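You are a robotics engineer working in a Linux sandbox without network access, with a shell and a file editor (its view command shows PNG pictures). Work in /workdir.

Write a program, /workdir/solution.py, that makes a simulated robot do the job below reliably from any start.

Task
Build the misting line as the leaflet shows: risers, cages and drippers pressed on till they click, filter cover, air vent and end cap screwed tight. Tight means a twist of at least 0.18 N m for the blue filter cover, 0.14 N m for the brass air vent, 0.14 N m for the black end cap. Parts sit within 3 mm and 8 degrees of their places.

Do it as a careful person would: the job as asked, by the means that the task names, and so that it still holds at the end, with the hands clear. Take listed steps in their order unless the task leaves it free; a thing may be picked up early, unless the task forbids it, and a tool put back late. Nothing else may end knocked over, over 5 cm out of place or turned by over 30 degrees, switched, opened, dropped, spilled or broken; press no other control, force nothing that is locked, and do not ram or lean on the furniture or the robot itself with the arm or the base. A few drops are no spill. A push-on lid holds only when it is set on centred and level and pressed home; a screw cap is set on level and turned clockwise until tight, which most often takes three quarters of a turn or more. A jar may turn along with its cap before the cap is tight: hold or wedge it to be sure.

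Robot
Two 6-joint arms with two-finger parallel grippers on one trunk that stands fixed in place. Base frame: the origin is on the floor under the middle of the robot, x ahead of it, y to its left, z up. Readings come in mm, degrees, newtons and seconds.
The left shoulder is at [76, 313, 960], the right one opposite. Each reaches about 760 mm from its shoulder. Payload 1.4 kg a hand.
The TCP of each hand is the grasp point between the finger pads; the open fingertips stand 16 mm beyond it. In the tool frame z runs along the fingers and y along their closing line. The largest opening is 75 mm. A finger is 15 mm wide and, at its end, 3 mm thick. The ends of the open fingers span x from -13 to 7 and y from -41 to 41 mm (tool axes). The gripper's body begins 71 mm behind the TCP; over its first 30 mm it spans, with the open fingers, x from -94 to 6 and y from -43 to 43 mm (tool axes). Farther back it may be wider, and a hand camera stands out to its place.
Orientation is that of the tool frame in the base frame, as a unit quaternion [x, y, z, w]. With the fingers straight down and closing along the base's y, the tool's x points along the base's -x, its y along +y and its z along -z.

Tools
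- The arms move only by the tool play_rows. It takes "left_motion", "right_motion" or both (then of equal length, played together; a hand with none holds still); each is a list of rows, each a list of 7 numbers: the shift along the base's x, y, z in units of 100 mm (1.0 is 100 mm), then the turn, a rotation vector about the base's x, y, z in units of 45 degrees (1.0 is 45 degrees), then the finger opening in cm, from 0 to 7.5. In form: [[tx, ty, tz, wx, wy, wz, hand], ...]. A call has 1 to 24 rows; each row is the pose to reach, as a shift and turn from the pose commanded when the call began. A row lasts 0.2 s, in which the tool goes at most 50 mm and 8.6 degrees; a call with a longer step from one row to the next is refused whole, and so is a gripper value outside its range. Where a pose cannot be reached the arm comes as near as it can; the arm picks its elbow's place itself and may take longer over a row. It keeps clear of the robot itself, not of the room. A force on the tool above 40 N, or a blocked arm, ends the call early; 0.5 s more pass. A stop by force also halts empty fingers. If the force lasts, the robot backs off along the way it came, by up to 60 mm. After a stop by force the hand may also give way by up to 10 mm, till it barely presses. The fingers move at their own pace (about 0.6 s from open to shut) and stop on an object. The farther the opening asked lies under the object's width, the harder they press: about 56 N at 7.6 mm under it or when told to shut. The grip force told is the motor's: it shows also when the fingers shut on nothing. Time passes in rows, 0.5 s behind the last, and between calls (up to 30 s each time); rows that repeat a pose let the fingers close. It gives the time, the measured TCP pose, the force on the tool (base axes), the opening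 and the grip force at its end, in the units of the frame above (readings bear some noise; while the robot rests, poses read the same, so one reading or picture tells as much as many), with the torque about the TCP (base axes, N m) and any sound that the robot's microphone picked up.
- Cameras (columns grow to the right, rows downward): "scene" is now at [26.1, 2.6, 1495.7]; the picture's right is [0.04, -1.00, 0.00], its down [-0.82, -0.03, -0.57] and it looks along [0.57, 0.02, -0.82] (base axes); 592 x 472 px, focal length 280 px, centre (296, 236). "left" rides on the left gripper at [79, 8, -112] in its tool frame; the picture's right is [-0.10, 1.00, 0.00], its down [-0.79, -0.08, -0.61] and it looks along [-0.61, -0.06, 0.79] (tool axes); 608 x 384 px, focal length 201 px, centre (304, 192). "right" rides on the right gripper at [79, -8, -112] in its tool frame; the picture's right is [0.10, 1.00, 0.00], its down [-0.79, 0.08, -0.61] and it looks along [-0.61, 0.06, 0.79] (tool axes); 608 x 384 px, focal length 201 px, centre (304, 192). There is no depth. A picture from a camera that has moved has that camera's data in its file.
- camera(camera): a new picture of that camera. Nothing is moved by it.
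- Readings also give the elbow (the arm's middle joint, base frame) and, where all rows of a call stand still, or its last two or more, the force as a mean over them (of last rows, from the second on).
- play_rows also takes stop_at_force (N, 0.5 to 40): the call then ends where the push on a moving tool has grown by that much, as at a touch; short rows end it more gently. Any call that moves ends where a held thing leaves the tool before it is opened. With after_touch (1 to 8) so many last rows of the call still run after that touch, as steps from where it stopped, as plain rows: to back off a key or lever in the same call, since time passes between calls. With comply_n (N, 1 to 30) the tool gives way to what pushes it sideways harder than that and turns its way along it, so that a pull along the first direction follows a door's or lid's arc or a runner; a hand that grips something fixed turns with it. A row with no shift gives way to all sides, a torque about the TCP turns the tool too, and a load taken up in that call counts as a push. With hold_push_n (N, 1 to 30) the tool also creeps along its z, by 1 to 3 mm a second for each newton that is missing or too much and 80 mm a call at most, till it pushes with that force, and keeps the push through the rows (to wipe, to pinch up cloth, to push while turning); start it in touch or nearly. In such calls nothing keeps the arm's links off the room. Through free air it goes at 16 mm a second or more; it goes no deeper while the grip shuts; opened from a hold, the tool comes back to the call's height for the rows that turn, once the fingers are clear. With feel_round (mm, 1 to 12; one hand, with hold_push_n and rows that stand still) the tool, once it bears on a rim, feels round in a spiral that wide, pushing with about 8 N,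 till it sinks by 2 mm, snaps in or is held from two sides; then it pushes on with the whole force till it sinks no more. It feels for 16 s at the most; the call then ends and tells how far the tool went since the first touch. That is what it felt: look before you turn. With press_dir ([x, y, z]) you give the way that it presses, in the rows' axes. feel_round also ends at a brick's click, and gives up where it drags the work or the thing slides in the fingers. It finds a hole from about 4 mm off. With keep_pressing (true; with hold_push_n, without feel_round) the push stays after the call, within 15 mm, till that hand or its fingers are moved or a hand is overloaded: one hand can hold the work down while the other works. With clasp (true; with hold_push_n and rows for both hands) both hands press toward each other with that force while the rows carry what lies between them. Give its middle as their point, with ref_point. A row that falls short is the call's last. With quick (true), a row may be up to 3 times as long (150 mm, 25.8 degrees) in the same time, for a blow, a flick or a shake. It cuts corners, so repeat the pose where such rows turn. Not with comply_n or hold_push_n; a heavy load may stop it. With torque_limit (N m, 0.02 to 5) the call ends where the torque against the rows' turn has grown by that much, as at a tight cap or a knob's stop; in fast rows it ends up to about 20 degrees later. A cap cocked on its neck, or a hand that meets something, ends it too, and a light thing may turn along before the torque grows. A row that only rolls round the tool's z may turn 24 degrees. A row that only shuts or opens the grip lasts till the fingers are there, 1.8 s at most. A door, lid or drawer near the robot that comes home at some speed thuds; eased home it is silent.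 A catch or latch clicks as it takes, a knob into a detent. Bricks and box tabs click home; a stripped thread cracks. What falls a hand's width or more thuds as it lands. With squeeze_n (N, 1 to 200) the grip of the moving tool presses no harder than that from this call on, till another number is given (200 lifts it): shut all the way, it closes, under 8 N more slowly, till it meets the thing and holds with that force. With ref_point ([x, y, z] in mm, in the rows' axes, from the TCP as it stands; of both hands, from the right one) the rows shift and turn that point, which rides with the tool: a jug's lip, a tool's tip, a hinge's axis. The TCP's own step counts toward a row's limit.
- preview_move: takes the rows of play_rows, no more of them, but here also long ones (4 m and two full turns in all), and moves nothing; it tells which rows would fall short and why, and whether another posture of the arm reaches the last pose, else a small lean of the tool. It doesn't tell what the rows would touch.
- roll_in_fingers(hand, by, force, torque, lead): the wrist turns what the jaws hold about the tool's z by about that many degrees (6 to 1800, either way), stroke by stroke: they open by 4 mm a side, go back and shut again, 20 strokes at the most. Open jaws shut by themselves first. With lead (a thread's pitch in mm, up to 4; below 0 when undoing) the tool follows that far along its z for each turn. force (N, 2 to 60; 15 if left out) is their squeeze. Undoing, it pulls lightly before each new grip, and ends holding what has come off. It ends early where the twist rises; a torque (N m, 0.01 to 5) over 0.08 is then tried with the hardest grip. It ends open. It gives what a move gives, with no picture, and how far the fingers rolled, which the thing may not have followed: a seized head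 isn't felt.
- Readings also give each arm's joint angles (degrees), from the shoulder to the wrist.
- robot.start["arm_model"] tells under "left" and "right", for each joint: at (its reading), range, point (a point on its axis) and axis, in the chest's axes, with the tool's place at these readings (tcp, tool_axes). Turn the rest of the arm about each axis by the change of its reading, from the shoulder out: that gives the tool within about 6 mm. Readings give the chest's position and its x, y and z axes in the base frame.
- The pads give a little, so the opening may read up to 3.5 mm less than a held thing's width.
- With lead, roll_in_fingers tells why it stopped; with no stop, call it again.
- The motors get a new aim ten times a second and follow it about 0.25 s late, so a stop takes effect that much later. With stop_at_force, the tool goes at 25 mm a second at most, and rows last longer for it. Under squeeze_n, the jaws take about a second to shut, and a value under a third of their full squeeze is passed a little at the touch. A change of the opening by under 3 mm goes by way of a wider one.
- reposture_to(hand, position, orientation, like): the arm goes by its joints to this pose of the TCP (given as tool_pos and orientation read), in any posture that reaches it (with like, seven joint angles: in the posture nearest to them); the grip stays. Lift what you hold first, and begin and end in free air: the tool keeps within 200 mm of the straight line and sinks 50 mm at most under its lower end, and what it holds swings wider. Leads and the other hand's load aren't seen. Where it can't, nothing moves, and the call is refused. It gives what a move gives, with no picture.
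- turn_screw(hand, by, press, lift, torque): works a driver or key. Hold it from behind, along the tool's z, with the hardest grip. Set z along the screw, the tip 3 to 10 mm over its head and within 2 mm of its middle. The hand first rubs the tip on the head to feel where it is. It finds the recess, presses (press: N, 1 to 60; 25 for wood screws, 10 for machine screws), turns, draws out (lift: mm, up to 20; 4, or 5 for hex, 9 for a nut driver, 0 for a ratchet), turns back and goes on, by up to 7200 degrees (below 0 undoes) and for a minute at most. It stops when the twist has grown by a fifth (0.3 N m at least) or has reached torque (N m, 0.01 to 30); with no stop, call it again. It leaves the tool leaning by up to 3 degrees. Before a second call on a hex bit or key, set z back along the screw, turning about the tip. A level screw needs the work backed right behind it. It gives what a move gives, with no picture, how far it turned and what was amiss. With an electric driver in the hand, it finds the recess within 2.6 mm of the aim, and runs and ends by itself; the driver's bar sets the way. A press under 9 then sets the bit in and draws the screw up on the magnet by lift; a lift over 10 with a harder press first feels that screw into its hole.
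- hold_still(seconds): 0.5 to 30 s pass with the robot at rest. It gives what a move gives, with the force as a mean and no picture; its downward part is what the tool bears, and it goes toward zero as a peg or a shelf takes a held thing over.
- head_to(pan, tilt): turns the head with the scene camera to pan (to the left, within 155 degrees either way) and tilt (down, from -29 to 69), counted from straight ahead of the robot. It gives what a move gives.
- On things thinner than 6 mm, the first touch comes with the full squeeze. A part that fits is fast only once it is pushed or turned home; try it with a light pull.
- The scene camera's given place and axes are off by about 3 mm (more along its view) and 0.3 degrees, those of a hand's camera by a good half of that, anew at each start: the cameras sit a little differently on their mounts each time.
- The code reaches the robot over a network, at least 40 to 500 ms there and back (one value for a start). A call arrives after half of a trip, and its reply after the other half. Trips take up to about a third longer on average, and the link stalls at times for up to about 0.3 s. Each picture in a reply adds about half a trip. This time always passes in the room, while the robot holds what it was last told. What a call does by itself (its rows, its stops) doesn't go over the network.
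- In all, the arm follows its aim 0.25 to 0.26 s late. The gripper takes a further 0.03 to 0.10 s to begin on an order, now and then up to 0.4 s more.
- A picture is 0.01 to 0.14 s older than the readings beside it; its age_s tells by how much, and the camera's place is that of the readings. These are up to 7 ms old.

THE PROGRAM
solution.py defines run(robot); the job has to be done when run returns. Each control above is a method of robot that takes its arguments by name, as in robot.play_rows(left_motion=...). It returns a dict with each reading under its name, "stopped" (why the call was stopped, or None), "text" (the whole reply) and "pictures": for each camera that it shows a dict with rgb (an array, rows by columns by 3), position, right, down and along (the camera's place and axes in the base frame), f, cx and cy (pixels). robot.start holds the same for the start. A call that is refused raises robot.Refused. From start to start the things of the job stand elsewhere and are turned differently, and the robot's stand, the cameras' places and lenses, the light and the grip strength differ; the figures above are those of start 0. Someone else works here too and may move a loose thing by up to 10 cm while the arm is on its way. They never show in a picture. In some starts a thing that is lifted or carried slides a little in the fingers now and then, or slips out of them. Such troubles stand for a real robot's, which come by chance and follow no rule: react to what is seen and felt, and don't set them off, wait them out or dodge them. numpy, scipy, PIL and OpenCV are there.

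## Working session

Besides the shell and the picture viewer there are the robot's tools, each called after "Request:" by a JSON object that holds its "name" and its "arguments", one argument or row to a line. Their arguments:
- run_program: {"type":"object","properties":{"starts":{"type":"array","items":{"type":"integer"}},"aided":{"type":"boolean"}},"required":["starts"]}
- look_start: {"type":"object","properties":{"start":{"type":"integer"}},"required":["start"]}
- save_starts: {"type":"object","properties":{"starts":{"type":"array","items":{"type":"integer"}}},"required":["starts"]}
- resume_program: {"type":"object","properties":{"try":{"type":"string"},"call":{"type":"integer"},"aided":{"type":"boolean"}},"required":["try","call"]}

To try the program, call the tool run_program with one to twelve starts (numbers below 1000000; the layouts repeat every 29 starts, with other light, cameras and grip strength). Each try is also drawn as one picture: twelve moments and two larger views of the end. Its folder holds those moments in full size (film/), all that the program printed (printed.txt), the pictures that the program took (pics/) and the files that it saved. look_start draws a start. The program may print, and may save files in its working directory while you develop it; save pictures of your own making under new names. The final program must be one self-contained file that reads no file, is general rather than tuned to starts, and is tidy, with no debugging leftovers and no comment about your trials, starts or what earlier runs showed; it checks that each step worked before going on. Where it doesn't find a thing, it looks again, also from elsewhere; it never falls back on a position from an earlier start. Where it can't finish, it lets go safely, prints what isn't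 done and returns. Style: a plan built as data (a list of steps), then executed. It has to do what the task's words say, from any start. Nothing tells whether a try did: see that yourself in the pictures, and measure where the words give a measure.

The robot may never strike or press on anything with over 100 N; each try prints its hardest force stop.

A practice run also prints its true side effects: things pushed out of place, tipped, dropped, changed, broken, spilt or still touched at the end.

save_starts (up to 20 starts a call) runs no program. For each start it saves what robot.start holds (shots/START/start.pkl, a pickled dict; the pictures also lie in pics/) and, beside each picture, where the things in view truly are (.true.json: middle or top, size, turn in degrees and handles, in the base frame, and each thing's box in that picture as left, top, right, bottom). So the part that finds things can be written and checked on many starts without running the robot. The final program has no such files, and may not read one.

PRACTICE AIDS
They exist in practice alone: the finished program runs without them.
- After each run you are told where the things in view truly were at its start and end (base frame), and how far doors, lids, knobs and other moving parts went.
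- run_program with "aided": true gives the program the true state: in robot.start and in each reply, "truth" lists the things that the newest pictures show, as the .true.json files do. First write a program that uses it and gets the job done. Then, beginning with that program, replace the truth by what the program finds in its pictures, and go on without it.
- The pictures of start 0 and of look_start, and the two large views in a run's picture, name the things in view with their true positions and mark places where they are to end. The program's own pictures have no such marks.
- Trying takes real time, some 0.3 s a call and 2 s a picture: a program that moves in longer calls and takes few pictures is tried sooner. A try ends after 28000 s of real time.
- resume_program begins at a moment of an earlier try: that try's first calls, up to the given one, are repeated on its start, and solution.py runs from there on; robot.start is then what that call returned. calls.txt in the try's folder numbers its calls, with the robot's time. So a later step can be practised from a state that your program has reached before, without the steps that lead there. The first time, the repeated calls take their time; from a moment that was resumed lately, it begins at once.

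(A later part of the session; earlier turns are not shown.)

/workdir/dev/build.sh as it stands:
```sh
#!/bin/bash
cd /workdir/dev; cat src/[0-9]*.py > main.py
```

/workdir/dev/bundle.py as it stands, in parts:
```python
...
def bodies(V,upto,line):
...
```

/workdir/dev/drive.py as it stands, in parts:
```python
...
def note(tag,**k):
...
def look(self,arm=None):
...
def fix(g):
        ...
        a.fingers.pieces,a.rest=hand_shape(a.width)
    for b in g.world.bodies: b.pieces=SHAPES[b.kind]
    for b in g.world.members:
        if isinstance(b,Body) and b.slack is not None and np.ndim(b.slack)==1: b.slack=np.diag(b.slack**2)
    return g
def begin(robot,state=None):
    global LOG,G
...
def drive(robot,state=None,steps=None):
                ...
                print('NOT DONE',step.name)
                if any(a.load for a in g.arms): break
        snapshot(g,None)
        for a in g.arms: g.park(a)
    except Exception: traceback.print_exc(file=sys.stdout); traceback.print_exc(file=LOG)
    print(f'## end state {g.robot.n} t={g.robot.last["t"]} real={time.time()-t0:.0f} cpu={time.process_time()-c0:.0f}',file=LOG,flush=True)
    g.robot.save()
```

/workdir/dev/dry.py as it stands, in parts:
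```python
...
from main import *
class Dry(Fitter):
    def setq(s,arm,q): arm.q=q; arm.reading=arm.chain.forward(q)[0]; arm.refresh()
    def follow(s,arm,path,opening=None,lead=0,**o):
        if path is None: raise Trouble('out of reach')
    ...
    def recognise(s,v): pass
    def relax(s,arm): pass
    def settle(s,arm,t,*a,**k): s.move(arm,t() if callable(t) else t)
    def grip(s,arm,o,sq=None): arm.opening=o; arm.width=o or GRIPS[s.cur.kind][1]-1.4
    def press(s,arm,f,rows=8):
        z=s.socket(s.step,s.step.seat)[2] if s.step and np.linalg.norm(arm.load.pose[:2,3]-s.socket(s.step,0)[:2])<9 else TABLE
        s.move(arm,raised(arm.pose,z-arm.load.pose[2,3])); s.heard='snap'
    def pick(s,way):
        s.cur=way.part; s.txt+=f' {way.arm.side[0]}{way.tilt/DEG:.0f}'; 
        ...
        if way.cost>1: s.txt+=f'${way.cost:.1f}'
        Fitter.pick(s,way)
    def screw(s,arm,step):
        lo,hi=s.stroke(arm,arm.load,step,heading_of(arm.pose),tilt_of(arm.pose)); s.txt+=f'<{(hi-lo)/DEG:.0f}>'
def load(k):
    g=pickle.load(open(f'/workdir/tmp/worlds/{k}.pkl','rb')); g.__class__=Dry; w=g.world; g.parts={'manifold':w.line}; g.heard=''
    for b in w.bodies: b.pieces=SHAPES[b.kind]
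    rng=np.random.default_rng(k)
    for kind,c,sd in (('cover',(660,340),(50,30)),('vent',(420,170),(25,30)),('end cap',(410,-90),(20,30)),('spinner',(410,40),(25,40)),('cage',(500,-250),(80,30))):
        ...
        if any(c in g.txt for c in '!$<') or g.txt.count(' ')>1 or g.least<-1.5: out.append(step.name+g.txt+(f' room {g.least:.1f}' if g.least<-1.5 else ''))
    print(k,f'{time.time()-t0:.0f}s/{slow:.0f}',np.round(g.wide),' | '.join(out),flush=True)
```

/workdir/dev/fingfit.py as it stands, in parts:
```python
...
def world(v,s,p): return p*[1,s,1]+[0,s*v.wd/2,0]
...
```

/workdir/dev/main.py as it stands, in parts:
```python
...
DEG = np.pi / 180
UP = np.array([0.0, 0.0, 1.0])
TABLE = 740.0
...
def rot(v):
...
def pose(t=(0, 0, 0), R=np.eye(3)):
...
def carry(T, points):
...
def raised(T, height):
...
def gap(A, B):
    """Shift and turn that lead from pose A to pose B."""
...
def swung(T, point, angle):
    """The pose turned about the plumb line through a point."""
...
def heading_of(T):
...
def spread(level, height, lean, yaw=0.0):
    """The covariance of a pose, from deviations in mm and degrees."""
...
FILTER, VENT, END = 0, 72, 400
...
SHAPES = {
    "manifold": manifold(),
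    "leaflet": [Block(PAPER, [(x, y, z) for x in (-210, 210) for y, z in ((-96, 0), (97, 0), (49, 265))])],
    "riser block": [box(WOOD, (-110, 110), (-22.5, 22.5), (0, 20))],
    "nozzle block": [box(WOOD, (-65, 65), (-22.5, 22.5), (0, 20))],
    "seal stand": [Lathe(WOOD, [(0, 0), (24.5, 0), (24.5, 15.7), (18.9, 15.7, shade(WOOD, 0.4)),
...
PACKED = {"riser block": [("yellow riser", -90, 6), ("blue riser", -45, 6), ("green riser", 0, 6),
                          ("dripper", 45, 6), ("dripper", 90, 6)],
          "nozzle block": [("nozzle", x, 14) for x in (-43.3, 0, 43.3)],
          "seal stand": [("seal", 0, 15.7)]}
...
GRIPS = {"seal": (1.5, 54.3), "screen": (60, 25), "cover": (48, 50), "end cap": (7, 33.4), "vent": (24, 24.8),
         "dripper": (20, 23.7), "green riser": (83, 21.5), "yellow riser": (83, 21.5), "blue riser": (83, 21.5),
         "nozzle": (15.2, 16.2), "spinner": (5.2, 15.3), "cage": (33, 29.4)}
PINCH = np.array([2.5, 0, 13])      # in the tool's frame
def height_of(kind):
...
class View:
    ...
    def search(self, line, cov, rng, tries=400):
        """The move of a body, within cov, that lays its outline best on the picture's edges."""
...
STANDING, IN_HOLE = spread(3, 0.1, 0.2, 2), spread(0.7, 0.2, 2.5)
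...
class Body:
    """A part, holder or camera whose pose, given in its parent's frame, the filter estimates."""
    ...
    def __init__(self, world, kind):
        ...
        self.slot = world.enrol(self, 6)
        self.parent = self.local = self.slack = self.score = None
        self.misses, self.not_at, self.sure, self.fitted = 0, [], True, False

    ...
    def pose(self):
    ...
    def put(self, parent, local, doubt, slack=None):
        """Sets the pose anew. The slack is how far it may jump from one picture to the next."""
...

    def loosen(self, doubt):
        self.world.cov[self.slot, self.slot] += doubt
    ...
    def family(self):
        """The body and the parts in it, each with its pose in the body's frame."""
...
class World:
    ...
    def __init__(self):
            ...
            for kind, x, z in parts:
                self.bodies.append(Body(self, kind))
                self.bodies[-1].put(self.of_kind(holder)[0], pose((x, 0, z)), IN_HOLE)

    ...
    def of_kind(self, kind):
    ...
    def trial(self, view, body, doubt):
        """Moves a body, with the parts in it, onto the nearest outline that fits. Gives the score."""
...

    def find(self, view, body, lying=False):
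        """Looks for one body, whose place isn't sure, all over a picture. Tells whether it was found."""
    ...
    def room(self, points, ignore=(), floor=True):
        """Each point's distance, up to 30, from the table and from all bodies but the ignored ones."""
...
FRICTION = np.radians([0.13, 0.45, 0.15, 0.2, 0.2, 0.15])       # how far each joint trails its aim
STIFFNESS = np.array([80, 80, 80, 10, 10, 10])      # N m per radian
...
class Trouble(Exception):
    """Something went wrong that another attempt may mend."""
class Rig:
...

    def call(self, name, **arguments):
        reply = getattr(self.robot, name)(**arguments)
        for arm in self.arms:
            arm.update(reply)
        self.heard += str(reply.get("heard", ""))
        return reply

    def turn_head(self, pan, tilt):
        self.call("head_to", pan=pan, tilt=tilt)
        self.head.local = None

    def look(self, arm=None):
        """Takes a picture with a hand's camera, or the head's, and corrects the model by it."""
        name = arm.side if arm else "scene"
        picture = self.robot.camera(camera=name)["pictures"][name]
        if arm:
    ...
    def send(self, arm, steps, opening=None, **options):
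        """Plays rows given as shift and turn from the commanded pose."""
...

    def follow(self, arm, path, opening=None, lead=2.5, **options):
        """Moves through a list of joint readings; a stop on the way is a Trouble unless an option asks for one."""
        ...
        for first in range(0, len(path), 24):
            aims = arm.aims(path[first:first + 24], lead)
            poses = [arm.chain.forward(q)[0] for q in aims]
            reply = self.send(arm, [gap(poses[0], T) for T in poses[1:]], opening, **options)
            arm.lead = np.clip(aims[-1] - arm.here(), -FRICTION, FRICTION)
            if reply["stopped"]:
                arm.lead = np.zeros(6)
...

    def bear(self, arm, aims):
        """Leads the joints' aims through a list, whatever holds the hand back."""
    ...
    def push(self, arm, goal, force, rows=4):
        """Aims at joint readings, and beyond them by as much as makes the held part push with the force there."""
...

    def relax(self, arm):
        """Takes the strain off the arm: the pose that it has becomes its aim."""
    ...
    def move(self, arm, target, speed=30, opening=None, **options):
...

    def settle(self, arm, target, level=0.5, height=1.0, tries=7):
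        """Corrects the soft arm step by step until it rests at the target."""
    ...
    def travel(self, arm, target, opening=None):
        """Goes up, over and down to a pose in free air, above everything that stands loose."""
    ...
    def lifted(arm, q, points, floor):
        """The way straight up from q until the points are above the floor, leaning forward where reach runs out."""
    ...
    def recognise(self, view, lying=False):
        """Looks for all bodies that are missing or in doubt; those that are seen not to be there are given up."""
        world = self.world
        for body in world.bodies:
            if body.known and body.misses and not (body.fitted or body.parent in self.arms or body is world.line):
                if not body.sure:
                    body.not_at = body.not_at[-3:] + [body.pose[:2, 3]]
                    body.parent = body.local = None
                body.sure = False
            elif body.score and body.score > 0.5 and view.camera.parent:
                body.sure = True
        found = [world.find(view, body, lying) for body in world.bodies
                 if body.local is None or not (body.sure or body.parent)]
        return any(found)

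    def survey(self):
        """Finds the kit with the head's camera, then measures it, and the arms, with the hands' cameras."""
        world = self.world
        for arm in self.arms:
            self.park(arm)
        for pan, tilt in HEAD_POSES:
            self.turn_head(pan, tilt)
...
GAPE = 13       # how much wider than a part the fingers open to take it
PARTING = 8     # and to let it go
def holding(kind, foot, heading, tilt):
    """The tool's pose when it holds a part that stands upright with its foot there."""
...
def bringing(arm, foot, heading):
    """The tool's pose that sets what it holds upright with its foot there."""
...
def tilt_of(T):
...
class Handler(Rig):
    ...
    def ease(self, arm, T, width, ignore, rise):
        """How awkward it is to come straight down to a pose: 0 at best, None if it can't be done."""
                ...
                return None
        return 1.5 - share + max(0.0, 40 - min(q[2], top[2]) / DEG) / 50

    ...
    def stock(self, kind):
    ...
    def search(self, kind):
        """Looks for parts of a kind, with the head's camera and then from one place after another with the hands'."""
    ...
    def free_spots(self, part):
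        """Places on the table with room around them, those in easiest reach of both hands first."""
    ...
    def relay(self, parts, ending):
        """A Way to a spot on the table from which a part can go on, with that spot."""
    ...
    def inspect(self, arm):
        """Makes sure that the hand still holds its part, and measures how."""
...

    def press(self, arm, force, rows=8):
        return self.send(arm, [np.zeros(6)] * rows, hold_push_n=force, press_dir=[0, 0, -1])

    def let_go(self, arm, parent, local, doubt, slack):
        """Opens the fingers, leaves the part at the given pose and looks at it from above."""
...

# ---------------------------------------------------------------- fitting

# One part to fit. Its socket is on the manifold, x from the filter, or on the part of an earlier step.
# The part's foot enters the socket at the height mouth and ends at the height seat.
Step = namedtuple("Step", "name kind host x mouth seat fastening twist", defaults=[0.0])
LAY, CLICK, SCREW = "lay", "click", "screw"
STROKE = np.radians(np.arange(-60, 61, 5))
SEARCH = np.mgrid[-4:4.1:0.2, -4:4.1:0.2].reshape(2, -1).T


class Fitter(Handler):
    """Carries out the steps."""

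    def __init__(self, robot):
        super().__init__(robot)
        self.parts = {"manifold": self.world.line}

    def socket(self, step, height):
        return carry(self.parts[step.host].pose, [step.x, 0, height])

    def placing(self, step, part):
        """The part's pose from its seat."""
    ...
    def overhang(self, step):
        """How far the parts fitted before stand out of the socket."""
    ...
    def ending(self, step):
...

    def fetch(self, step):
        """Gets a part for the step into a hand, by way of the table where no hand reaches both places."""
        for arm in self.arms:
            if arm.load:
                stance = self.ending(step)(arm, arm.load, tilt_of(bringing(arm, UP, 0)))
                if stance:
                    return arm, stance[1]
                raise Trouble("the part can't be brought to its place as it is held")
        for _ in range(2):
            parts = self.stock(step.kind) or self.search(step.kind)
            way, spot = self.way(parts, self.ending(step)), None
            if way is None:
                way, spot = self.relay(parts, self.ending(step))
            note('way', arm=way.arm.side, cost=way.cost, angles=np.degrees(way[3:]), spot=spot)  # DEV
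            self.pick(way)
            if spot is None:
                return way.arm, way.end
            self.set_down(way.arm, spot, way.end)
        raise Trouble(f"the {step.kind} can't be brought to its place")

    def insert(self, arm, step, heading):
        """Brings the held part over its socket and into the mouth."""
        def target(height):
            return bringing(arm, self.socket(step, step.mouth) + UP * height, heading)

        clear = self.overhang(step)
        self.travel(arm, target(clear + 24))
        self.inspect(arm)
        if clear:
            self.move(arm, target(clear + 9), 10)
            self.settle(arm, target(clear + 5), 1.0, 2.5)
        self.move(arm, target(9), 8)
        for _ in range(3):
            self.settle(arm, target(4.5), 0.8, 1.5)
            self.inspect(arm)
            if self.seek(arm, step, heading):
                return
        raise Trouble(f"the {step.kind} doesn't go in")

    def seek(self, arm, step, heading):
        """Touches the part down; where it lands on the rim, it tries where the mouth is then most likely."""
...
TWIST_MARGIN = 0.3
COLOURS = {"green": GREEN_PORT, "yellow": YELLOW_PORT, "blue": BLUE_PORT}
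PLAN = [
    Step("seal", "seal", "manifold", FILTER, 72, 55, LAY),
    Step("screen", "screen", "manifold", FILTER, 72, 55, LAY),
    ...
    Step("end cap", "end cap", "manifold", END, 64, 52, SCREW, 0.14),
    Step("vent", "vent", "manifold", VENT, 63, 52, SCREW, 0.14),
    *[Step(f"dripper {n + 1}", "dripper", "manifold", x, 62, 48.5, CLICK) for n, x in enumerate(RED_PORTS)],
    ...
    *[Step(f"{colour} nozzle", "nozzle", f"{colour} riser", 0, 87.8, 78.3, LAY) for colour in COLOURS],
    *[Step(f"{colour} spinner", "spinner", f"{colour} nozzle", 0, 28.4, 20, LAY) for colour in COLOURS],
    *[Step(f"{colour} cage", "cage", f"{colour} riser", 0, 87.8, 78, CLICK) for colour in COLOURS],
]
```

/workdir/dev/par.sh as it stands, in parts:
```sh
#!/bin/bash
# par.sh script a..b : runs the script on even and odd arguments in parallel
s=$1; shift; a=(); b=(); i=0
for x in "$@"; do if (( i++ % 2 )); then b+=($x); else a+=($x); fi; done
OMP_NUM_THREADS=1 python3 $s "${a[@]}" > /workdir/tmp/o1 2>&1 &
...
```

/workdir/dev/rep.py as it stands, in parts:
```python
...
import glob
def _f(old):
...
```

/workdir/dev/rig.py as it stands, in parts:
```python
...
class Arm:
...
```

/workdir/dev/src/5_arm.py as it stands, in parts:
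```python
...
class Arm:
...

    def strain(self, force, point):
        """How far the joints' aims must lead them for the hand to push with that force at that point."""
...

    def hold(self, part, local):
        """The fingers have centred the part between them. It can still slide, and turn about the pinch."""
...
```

```bash
cd /workdir/dev; python3 - <<'E'
from rep import rep, between
# ---- kit
rep('"cage": (33, 29.4)}','"cage": (37, 29.4)}')
# ---- world
rep('''        self.parent = self.local = self.slack = self.score = None
''','''        self.parent = self.local = self.slack = self.score = self.home = None
''')
rep('''                self.bodies.append(Body(self, kind))
                self.bodies[-1].put(self.of_kind(holder)[0], pose((x, 0, z)), IN_HOLE)''','''                part = Body(self, kind)
                part.home = (self.of_kind(holder)[0], pose((x, 0, z)))
                part.put(*part.home, IN_HOLE)
                self.bodies.append(part)''')
rep('''    def loosen(self, doubt):''','''    def lose(self):
        self.parent = self.local = None
        self.fitted = False

    def loosen(self, doubt):''')
rep('''    def find(self, view, body, lying=False):''','''    def find_at_home(self, view, part):
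        """Tells whether a missing part is in its holder."""
        if part.home and part.home[0].known:
            part.put(*part.home, IN_HOLE)
            part.sure = self.trial(view, part, 2 * IN_HOLE) > 0.55
            if not part.sure:
                part.lose()
        return part.known

    def find(self, view, body, lying=False):''')
# ---- arm
between('''    def strain(self, force, point):''','''    def hold(self, part, local):''','''    def strain(self, q, force):
        """How far the joints' aims must lead q for the hand to push down with that force at the pinch."""
        tool, points, axes = self.chain.forward(q)
        return np.cross(axes, carry(tool, PINCH) - points) @ -UP * force / 1000 / STIFFNESS

''')
# ---- rig
between('''    def call(self, name, **arguments):''','''    def turn_head''','''    def call(self, name, **arguments):
        try:
            reply = getattr(self.robot, name)(**arguments)
        except self.robot.Refused as refusal:
            raise Trouble(f"{name} was refused: {refusal}")
        if name != "camera":
            for arm in self.arms:
                arm.update(reply)
        self.heard += str(reply.get("heard", ""))
        return reply

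''')
rep('self.robot.camera(camera=name)["pictures"][name]','self.call("camera", camera=name)["pictures"][name]')
between('''    def bear(self, arm, aims):''','''    def relax(self, arm):''','''    def push(self, arm, q, force):
        """Aims at joint readings, and so far beyond them that the hand bears straight down there with the force."""
        start, strain = arm.here() + arm.lead, arm.strain(q, force)
        aim = q + strain + np.clip(strain, -FRICTION, FRICTION) * (STIFFNESS > 10)
        poses = [arm.chain.forward(start + (aim - start) * share)[0] for share in (0, *eased(4))]
        reply = self.send(arm, [gap(poses[0], T) for T in poses[1:]])
        arm.lead = aim - arm.here()
        if reply["stopped"]:
            raise Trouble(f"the {arm.side} arm was stopped: {reply['stopped']}")

    def nod(self, arm, rise):
        q = arm.here()
        self.follow(arm, [arm.nodded(q, rise * share) for share in eased(2)])

''')
rep('''def follow(self, arm, path, opening=None, lead=2.5, **options):''','''def follow(self, arm, path, opening=None, lead=2.5, bearing=0, **options):''')
rep('''            aims = arm.aims(path[first:first + 24], lead)
''','''            aims = arm.aims(path[first:first + 24], lead)
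            if bearing:
                aims[1:] = [q + arm.strain(q, bearing) for q in aims[1:]]
''')
rep('''            arm.lead = np.clip(aims[-1] - arm.here(), -FRICTION, FRICTION)
''','''            arm.lead = aims[-1] - arm.here() if bearing else np.clip(aims[-1] - arm.here(), -FRICTION, FRICTION)
''')
rep("def settle(self, arm, target, level=0.5, height=1.0, tries=7):","def settle(self, arm, target, level, height, tries=5):")
between('''        world = self.world
        for body in world.bodies:
            if body.known and body.misses''','''    def survey(self):''','''        world = self.world
        for body in world.bodies:
            empty = body.kind in PACKED and len(body.family()) == 1
            if body.fitted or body.held or body is world.line or empty or body.parent and not body.parent.sure:
                continue
            if body.known and body.misses:
                if not body.sure:
                    body.not_at = body.not_at[-3:] + [body.pose[:2, 3]]
                    body.lose()
                body.sure = False
            elif body.score and body.score > 0.5 and view.camera.parent:
                body.sure = True
        for body in world.bodies:
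            if body.local is None and world.find_at_home(view, body):
                continue
            if body.local is None or not (body.sure or body.parent):
                world.find(view, body, lying)

''')
# ---- handling
rep("max(0.0, 40 - min(q[2], top[2]) / DEG) / 50","max(0.0, 60 - min(q[2], top[2]) / DEG) / 50")
between('''    def press(self, arm, force, rows=8):''','''    def let_go''','')
between('''    def let_go(self, arm, parent''','''# ---------------------------------------------------------------- fitting''' if False else None,'''    def open_on(self, arm, part):
        self.relax(arm)
        self.grip(arm, GRIPS[part.kind][1] + PARTING)
        arm.load = None

    def rise(self, arm, part):
        """Lifts the open fingers off a part, and looks at it."""
        self.move(arm, raised(arm.pose, height_of(part.kind) - GRIPS[part.kind][0] + 25), 10)
        self.look(arm)

    def set_down(self, arm, spot, heading):
        part = arm.load
        self.travel(arm, bringing(arm, spot + UP * 22, heading))
        self.inspect(arm)
        self.move(arm, bringing(arm, spot + UP * 3, heading), 8)
        self.settle(arm, bringing(arm, spot + UP * 2, heading), 3, 2)
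        self.push(arm, arm.nodded(arm.here(), TABLE - part.pose[2, 3]), 1.5)
        self.open_on(arm, part)
        part.put(None, pose([*part.pose[:2, 3], TABLE]), STANDING)
        self.rise(arm, part)


''')
between('''# One part to fit.''','''    def socket(self''','''# One part to fit. Its socket is on the manifold, x from the filter, or on the part of an earlier step.
# The part's foot enters the socket at the height mouth and ends at the height seat.
Step = namedtuple("Step", "name kind host x mouth seat fastening twist", defaults=[0.0])
LAY, CLICK, SCREW = "lay", "click", "screw"
THREAD, PITCH = 6, 2        # how far a cap comes down while it is screwed on, in all and in a turn
TWIST_MARGIN = 0.3          # what the joints' friction may add to a torque reading
STROKE = np.radians(np.arange(-60, 61, 5))
SEARCH = np.mgrid[-4:4.1:0.2, -4:4.1:0.2].reshape(2, -1).T


class Fitter(Handler):
    """Carries out the steps."""

    def __init__(self, robot):
        super().__init__(robot)
        self.parts = {kind: self.world.of_kind(kind)[0] for kind in ("manifold", *PACKED)}

''')
between('''    def fetch(self, step):''','''COLOURS = {''','''    def fetch(self, step):
        """Gets a part for the step into a hand, by way of the table where no hand reaches both places."""
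        for arm in self.arms:
            if arm.load:
                stance = self.ending(step)(arm, arm.load, tilt_of(bringing(arm, UP, 0)))
                if stance:
                    return arm, stance[1]
                self.put_back(arm)
        for _ in range(2):
            parts = self.stock(step.kind) or self.search(step.kind)
            way, spot = self.way(parts, self.ending(step)), None
            if way is None:
                way, spot = self.relay(parts, self.ending(step))
            note('way', arm=way.arm.side, cost=way.cost, angles=np.degrees(way[3:]), spot=spot)  # DEV
            self.pick(way)
            if spot is None:
                return way.arm, way.end
            self.set_down(way.arm, spot, way.end)
        raise Trouble(f"the {step.kind} can't be brought to its place")

    def put_back(self, arm):
        """Puts the held part into its holder, or on a free spot of the table."""
        part, tilt = arm.load, tilt_of(bringing(arm, UP, 0))
        note('put back', part=part)  # DEV
        if part.home:
            holder, (x, _, seat) = part.home[0], part.home[1][:3, 3]
            step = Step("", part.kind, holder.kind, x, height_of(holder.kind), seat, LAY)
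            stance = self.ending(step)(arm, part, tilt)
            if stance:
                self.insert(arm, step, stance[1])
                self.push_home(arm, step)
                self.open_on(arm, part)
                part.put(*part.home, IN_HOLE)
                return self.rise(arm, part)
        for spot in self.free_spots(part):
            stance = self.stance(arm, part, spot, tilt, GAPE)
            if stance:
                return self.set_down(arm, spot, stance[1])
        raise Trouble(f"there is no place to put the {part.kind} down")

    def insert(self, arm, step, heading):
        """Brings the held part over its socket and into the mouth."""
        def target(height):
            return bringing(arm, self.socket(step, step.mouth) + UP * height, heading)

        clear, self.heard = self.overhang(step), ""
        self.travel(arm, target(clear + 24))
        self.inspect(arm)
        if clear:
            self.move(arm, target(clear + 9), 10)
            self.settle(arm, target(clear + 5), 1.0, 2.5)
        self.move(arm, target(8), 8)
        self.settle(arm, target(4.5), 1.2, 2.5, 3)
        chance = np.exp(-0.5 * ((SEARCH @ rot(UP * heading)[:2, :2] / [1.3, 0.8]) ** 2).sum(1))
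        for count in range(12):
            if count % 2 == 0:
                self.inspect(arm)
            aside = SEARCH[cv2.GaussianBlur(chance.reshape(41, 41), (0, 0), 2.5).argmax()]
            landed = self.tap(arm, self.socket(step, step.mouth) + [*aside, 0], heading, min(step.mouth - step.seat, 6))
            if landed is None:
                return
            chance *= 1 - 0.7 * np.exp(-(np.linalg.norm(SEARCH - aside - landed, axis=1) / 0.9) ** 4)
        self.move(arm, target(clear + 24), 10)
        if step.name:
            self.put_back(arm)
        raise Trouble(f"the {step.kind} doesn't go in")

    def tap(self, arm, mouth, heading, depth):
        """Touches the part down lightly. If it stays on the rim, lifts it again and tells where it landed."""
        def place():
            return arm.load.pose[:3, 3] - mouth

        landing = arm.angles(bringing(arm, mouth, heading), arm.here(), margin=0.1)
        if landing is None:
            raise Trouble("out of reach")
        self.settle(arm, lambda: arm.pose_at(arm.nodded(landing, np.clip(place()[2], 2.5, 5))), 0.45, 1.5, 4)
        aim = place()  # DEV
        self.nod(arm, -place()[2] - 3.5)
        nod = place()  # DEV
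        if place()[2] > -0.55 * depth:
            self.push(arm, arm.nodded(arm.here(), -max(place()[2], 0)), 1.5)
        landed = place()
        note('in' if landed[2] < -0.55 * depth else 'rim', aim=aim, nod=nod, at=landed, force=arm.force, elbow=arm.q[2] / DEG)  # DEV
        if landed[2] < -0.55 * depth:
            return None
        self.relax(arm)
        self.nod(arm, 4.5 - place()[2])
        return landed[:2]

    def push_home(self, arm, step):
        """Presses the part straight down, a little harder each time, until it has clicked or is seen to be down."""
        part, rest = arm.load, THREAD * (step.fastening == SCREW)
        seated = bringing(arm, self.socket(step, step.seat + rest), heading_of(arm.pose))
        self.follow(arm, arm.straight(arm.here(), raised(seated, 2), 5, 0.1), bearing=0.5)
        for force in (2, 4, 7, 10):
            self.push(arm, arm.angles(seated, arm.here(), margin=-1), force)
            if step.fastening != CLICK:
                self.look(arm)
            place = self.placing(step, part)[:3, 3] - UP * rest
            note('push', n=force, at=place, force=arm.force, heard=self.heard, part=part)  # DEV
            if "snap" in self.heard if step.fastening == CLICK else np.linalg.norm(place) < 2.8:
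                return
            if force > 2 and (step.fastening != CLICK or place[2] > 6):
                break
        raise Trouble(f"the {step.kind} doesn't go home")

    def stroke(self, arm, part, step, heading, tilt):
        """The headings between which the hand can swing about the part."""
        free = [self.ease(arm, holding(part.kind, self.socket(step, step.seat), heading + swing, tilt),
                          GRIPS[part.kind][1] + PARTING, [part], 12) is not None for swing in STROKE]
        middle = len(STROKE) // 2
        left, right = ((side + [False]).index(False) for side in (free[middle + 1:], free[middle - 1::-1]))
        return heading + STROKE[middle - right], heading + STROKE[middle + left]

    def swing(self, arm, cap, tilt, end, speed, **options):
        """Swings the hand about a cap, to a heading."""
        start = heading_of(arm.pose)
        poses = [holding(cap.kind, cap.pose[:3, 3], start + (end - start) * share, tilt)
                 for share in eased(abs(end - start) / speed / DEG)]
        return self.follow(arm, arm.along(arm.here(), poses), **options)

    def screw(self, arm, step, cap):
        """Turns a cap clockwise, stroke by stroke, until it is tight. The fingers begin and end open."""
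        tilt, turned = tilt_of(arm.pose), 0
        low, high = self.stroke(arm, cap, step, heading_of(arm.pose), tilt)
        note('stroke', range=np.degrees([low, high]), tilt=tilt / DEG)  # DEV
        for count in range(int(1700 * DEG / (high - low + 0.1) * 1.3)):
            self.swing(arm, cap, tilt, high, 7)
            if count < 2 or count % 4 == 0:
                self.look(arm)
            self.settle(arm, holding(cap.kind, cap.pose[:3, 3], high, tilt), 1.5, 2.5, 3)
            self.grip(arm, 0)
            if abs(arm.width + 1.4 - GRIPS[cap.kind][1]) > 3:
                self.open_on(arm, cap)
                raise Trouble(f"the grip on the {cap.kind} is wrong")
            start, tight = heading_of(arm.pose), False
            while not tight and heading_of(arm.pose) > low + 12 * DEG:
                if not self.swing(arm, cap, tilt, low + 3 * DEG, 5, lead=0, bearing=1.5,
                                  torque_limit=0.3 if turned > 800 * DEG else 0.45)["stopped"]:
                    break
                tight = self.tighten(arm, step, cap, low)
            turn = start - heading_of(arm.pose)
            turned += turn
            note('turn', turned=turned / DEG, part=cap, at=self.placing(step, cap)[:3, 3], off=carry(arm.pose, PINCH) - carry(cap.pose, UP * GRIPS[cap.kind][0]), torque=arm.torque, force=arm.force, w=arm.width)  # DEV
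            cap.local = raised(cap.local, -min(PITCH * turn / (2 * np.pi), max(self.placing(step, cap)[2, 3], 0)))
            cap.loosen(spread(0, 0.3, 0))
            if count == 0:
                self.look(arm)
            self.open_on(arm, cap)
            if tight:
                return
        raise Trouble(f"the {cap.kind} doesn't get tight")

    def tighten(self, arm, step, cap, low):
        """Turns on by small steps. Tells whether the twist has risen well above what is asked."""
        for count in range(10):
            if heading_of(arm.pose) < low or count > 3 and arm.torque[2] < 0.15:
                break
            nudge = gap(arm.pose, swung(arm.pose, cap.pose[:3, 3], -2.5 * DEG))
            self.send(arm, [nudge / 2] + [nudge] * 4)
            note('tighten', heading=heading_of(arm.pose) / DEG, torque=arm.torque, heard=self.heard)  # DEV
            if arm.torque[2] > step.twist + TWIST_MARGIN:
                return True
        return False

    def fit(self, step):
        arm, heading = self.fetch(step)
        part, host, seat = arm.load, self.parts[step.host], pose((step.x, 0, step.seat))
        self.insert(arm, step, heading)
        self.push_home(arm, step)
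        self.open_on(arm, part)
        if step.fastening == SCREW:
            part.put(host, raised(seat, THREAD), spread(0.3, 0.7, 1), spread(0.5, 1.5, 2))
            self.screw(arm, step, part)
        part.put(host, seat, spread(0.4, 1, 1.5), spread(2, 5, 5))
        self.rise(arm, part)
        self.confirm(arm, step, part)

    def confirm(self, arm, step, part):
        """Makes sure by sight that a part which has been let go sits in its place."""
        for again in (True, False):
            place = self.placing(step, part)
            note('left', part=part, at=place[:3, 3], lean=np.degrees(place[:2, 2]), heard=self.heard)  # DEV
            if (part.score or 0) > 0.33 and np.linalg.norm(place[:3, 3]) < 3 and place[2, 2] > np.cos(8 * DEG):
                part.fitted, self.parts[step.name] = True, part
                doubt = spread(0.3, 0.3, 0.7)
                return part.put(part.parent, part.local if step.fastening == LAY else pose((step.x, 0, step.seat)), doubt)
            if again:
                self.rise(arm, part)
        if (part.score or 0) <= 0.33:
            part.lose()
        raise Trouble(f"the {step.kind} doesn't sit in its place")

    def recover(self):
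        """After a trouble: notes what has been lost and lifts the hands clear."""
        for arm in self.arms:
            if arm.load and arm.width < GRIPS[arm.load.kind][1] / 2:
                note('LOST', part=arm.load, at=arm.load.pose[:3, 3], heard=self.heard)  # DEV
                arm.load.lose()
                arm.load = None
            if self.world.room(carry(arm.pose, arm.points()), [arm.load]).min() < 20:
                self.relax(arm)
                if not arm.load and arm.opening == 0:
                    self.grip(arm, max(arm.width + PARTING, 20))
                floor = carry(arm.pose, arm.points())[:, 2].min() + 40
                self.follow(arm, self.lifted(arm, arm.here(), arm.points(), floor))
                self.recognise(self.look(arm))

    def carry_out(self, step):
        for attempt in range(5):
            try:
                if attempt:
                    self.recover()
                self.fit(step)
                return True
            except Trouble as trouble:
                print(f"{step.name}: {trouble}")
                note('trouble', step=step.name, what=str(trouble), heard=self.heard)  # DEV
        return False


''')
rep('Step("seal", "seal", "manifold", FILTER, 72, 55, LAY)','Step("seal", "seal", "manifold", FILTER, 72, 55.5, LAY)')
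rep('Step("vent", "vent", "manifold", VENT, 63, 52, SCREW, 0.14)','Step("vent", "vent", "manifold", VENT, 63, 51.5, SCREW, 0.14)')
rep('f"{colour} riser", 0, 87.8, 78, CLICK)','f"{colour} riser", 0, 87.8, 78.3, CLICK)')
rep('f"{colour} nozzle", 0, 28.4, 20, LAY)','f"{colour} nozzle", 0, 28.1, 20, LAY)')
s=open('drive.py').read()
s=s.replace("    for b in g.world.bodies: b.pieces=SHAPES[b.kind]\n","    for b in g.world.bodies:\n        b.pieces=SHAPES[b.kind]\n        if not hasattr(b,'home'): b.home=None\n    for k in PACKED: g.parts[k]=g.world.of_kind(k)[0]\n")
s=s.replace("                if any(a.load for a in g.arms): break\n","                g.recover()\n                for a in g.arms:\n                    if a.load: g.put_back(a)\n")
open('drive.py','w').write(s)
s=open('dry.py').read()
a=s.index("    def press("); b=s.index("    def pick(")
s=s[:a]+"    def push(s,arm,q,f): s.setq(arm,q); s.heard='snap'\n"+s[b:]
s=s.replace("def screw(s,arm,step):\n        lo,hi=s.stroke(arm,arm.load,step","def screw(s,arm,step,cap):\n        lo,hi=s.stroke(arm,cap,step").replace("lead=0,**o","lead=0,bearing=0,**o")
s=s.replace("    for b in w.bodies: b.pieces=SHAPES[b.kind]\n","    for b in w.bodies: b.pieces=SHAPES[b.kind]; b.home=None\n")
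s=s.replace("        Fitter.pick(s,way)","        Fitter.pick(s,way); ELB.append(way.arm.q[2]/DEG)\n    def open_on(s,arm,p): ELB.append(arm.q[2]/DEG); Fitter.open_on(s,arm,p)").replace("class Dry","ELB=[]\nclass Dry").replace("np.round(g.wide),","np.round(g.wide),'elb',np.sort(ELB[-38:])[[0,3,10,19]].round(),")
open('dry.py','w').write(s)
E
./build.sh; time ./par.sh dry.py 0 1 4 15 6 19 22 9
```

```text
0 23s/3 [-369.  429.] elb [61. 68. 69. 76.] cover l40..$1.0<120> | end cap r35..<120> | vent l40.+25$2.3<50>
4 25s/3 [-291.  443.] elb [55. 64. 67. 75.] cover l45..$1.1<120> | end cap r40..$1.0<120> | vent l40.+25$2.2<55> | blue cage !!no way to bring a cage to its place!!
6 23s/3 [-385.  382.] elb [63. 66. 69. 74.] cover l50..$1.1<120> | end cap r40..$1.0<120> | vent l55.+12$1.9<70>
22 24s/3 [-398.  393.] elb [59. 66. 70. 79.] cover l45-12.$1.1<120> | end cap r40..$1.0<120> | vent l40.+25$2.1<60>
1 24s/3 [-367.  404.] elb [56. 63. 69. 77.] cover l40..$1.0<120> | end cap r40..$1.0<120> | vent l40.+25$2.5<50>
15 27s/3 [-389.  391.] elb [56. 63. 68. 76.] cover l40..$1.0<120> | end cap r40..$1.0<120> | vent l40.+25$2.2<55> | blue cage !!no way to bring a cage to its place!!
19 23s/3 [-356.  387.] elb [52. 64. 68. 77.] cover l45..$1.1<120> | end cap r40..$1.0<120> | vent l40.+25$2.2<55>
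9 24s/3 [-366.  410.] elb [54. 66. 70. 78.] cover l40..$1.0<120> | end cap r40..$1.0<120> | vent l40.+25$2.1<60>
real	1m38.703s
user	3m12.708s
sys	0m0.136s
```

```bash
cd /workdir; cat > solution.py <<'E'
import sys; sys.path.insert(0,'/workdir/dev')
from drive import drive
def run(robot): drive(robot)
E
cat > dev/summ.py <<'E'
"""summ.py NNN : one line for each try of a batch"""
import sys,glob,re
for d in sorted(glob.glob(f'/workdir/runs/{sys.argv[1]}_*'),key=lambda d:int(d.split('start')[1])):
    try: L=open(d+'/log.txt').read().split('\n')
    except OSError: continue
    out=[]; 
    for l in L:
        if l.startswith('## ') and not l.startswith('## end state'): nm=l[3:].split(' state')[0]; out.append([''.join(w[0] if i==0 and len(nm.split())>1 and w!='dripper' else w[:3] for i,w in enumerate(nm.split())),0,[]])
        elif ' rim ' in l: out[-1][1]+=1
        elif ' trouble ' in l: out[-1][2].append(l.split(']')[0].strip()+'] '+l.split('what=')[1].replace('the ','')[:48])
        elif ' LOST ' in l: out[-1][2].append('LOST')
        elif 'Error' in l or 'main.Trouble' in l: out and out[-1][2].append(l[:80])
    end=[l for l in L if l.startswith('##')][-1:] 
    print(d.split('/')[-1],len(out),'|',' '.join(f'{n}'+(f'*{r}' if r else '')+(str(t).replace("'",'') if t else '') for n,r,t in out if r or t),'|',end and end[0][3:])
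E
(while true; do echo $(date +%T) $(pgrep -fc python) $(free -m | awk '/Mem/{print $3}'); sleep 120; done > tmp/mon.txt 2>&1 &) 
```

```text
(no output)
```

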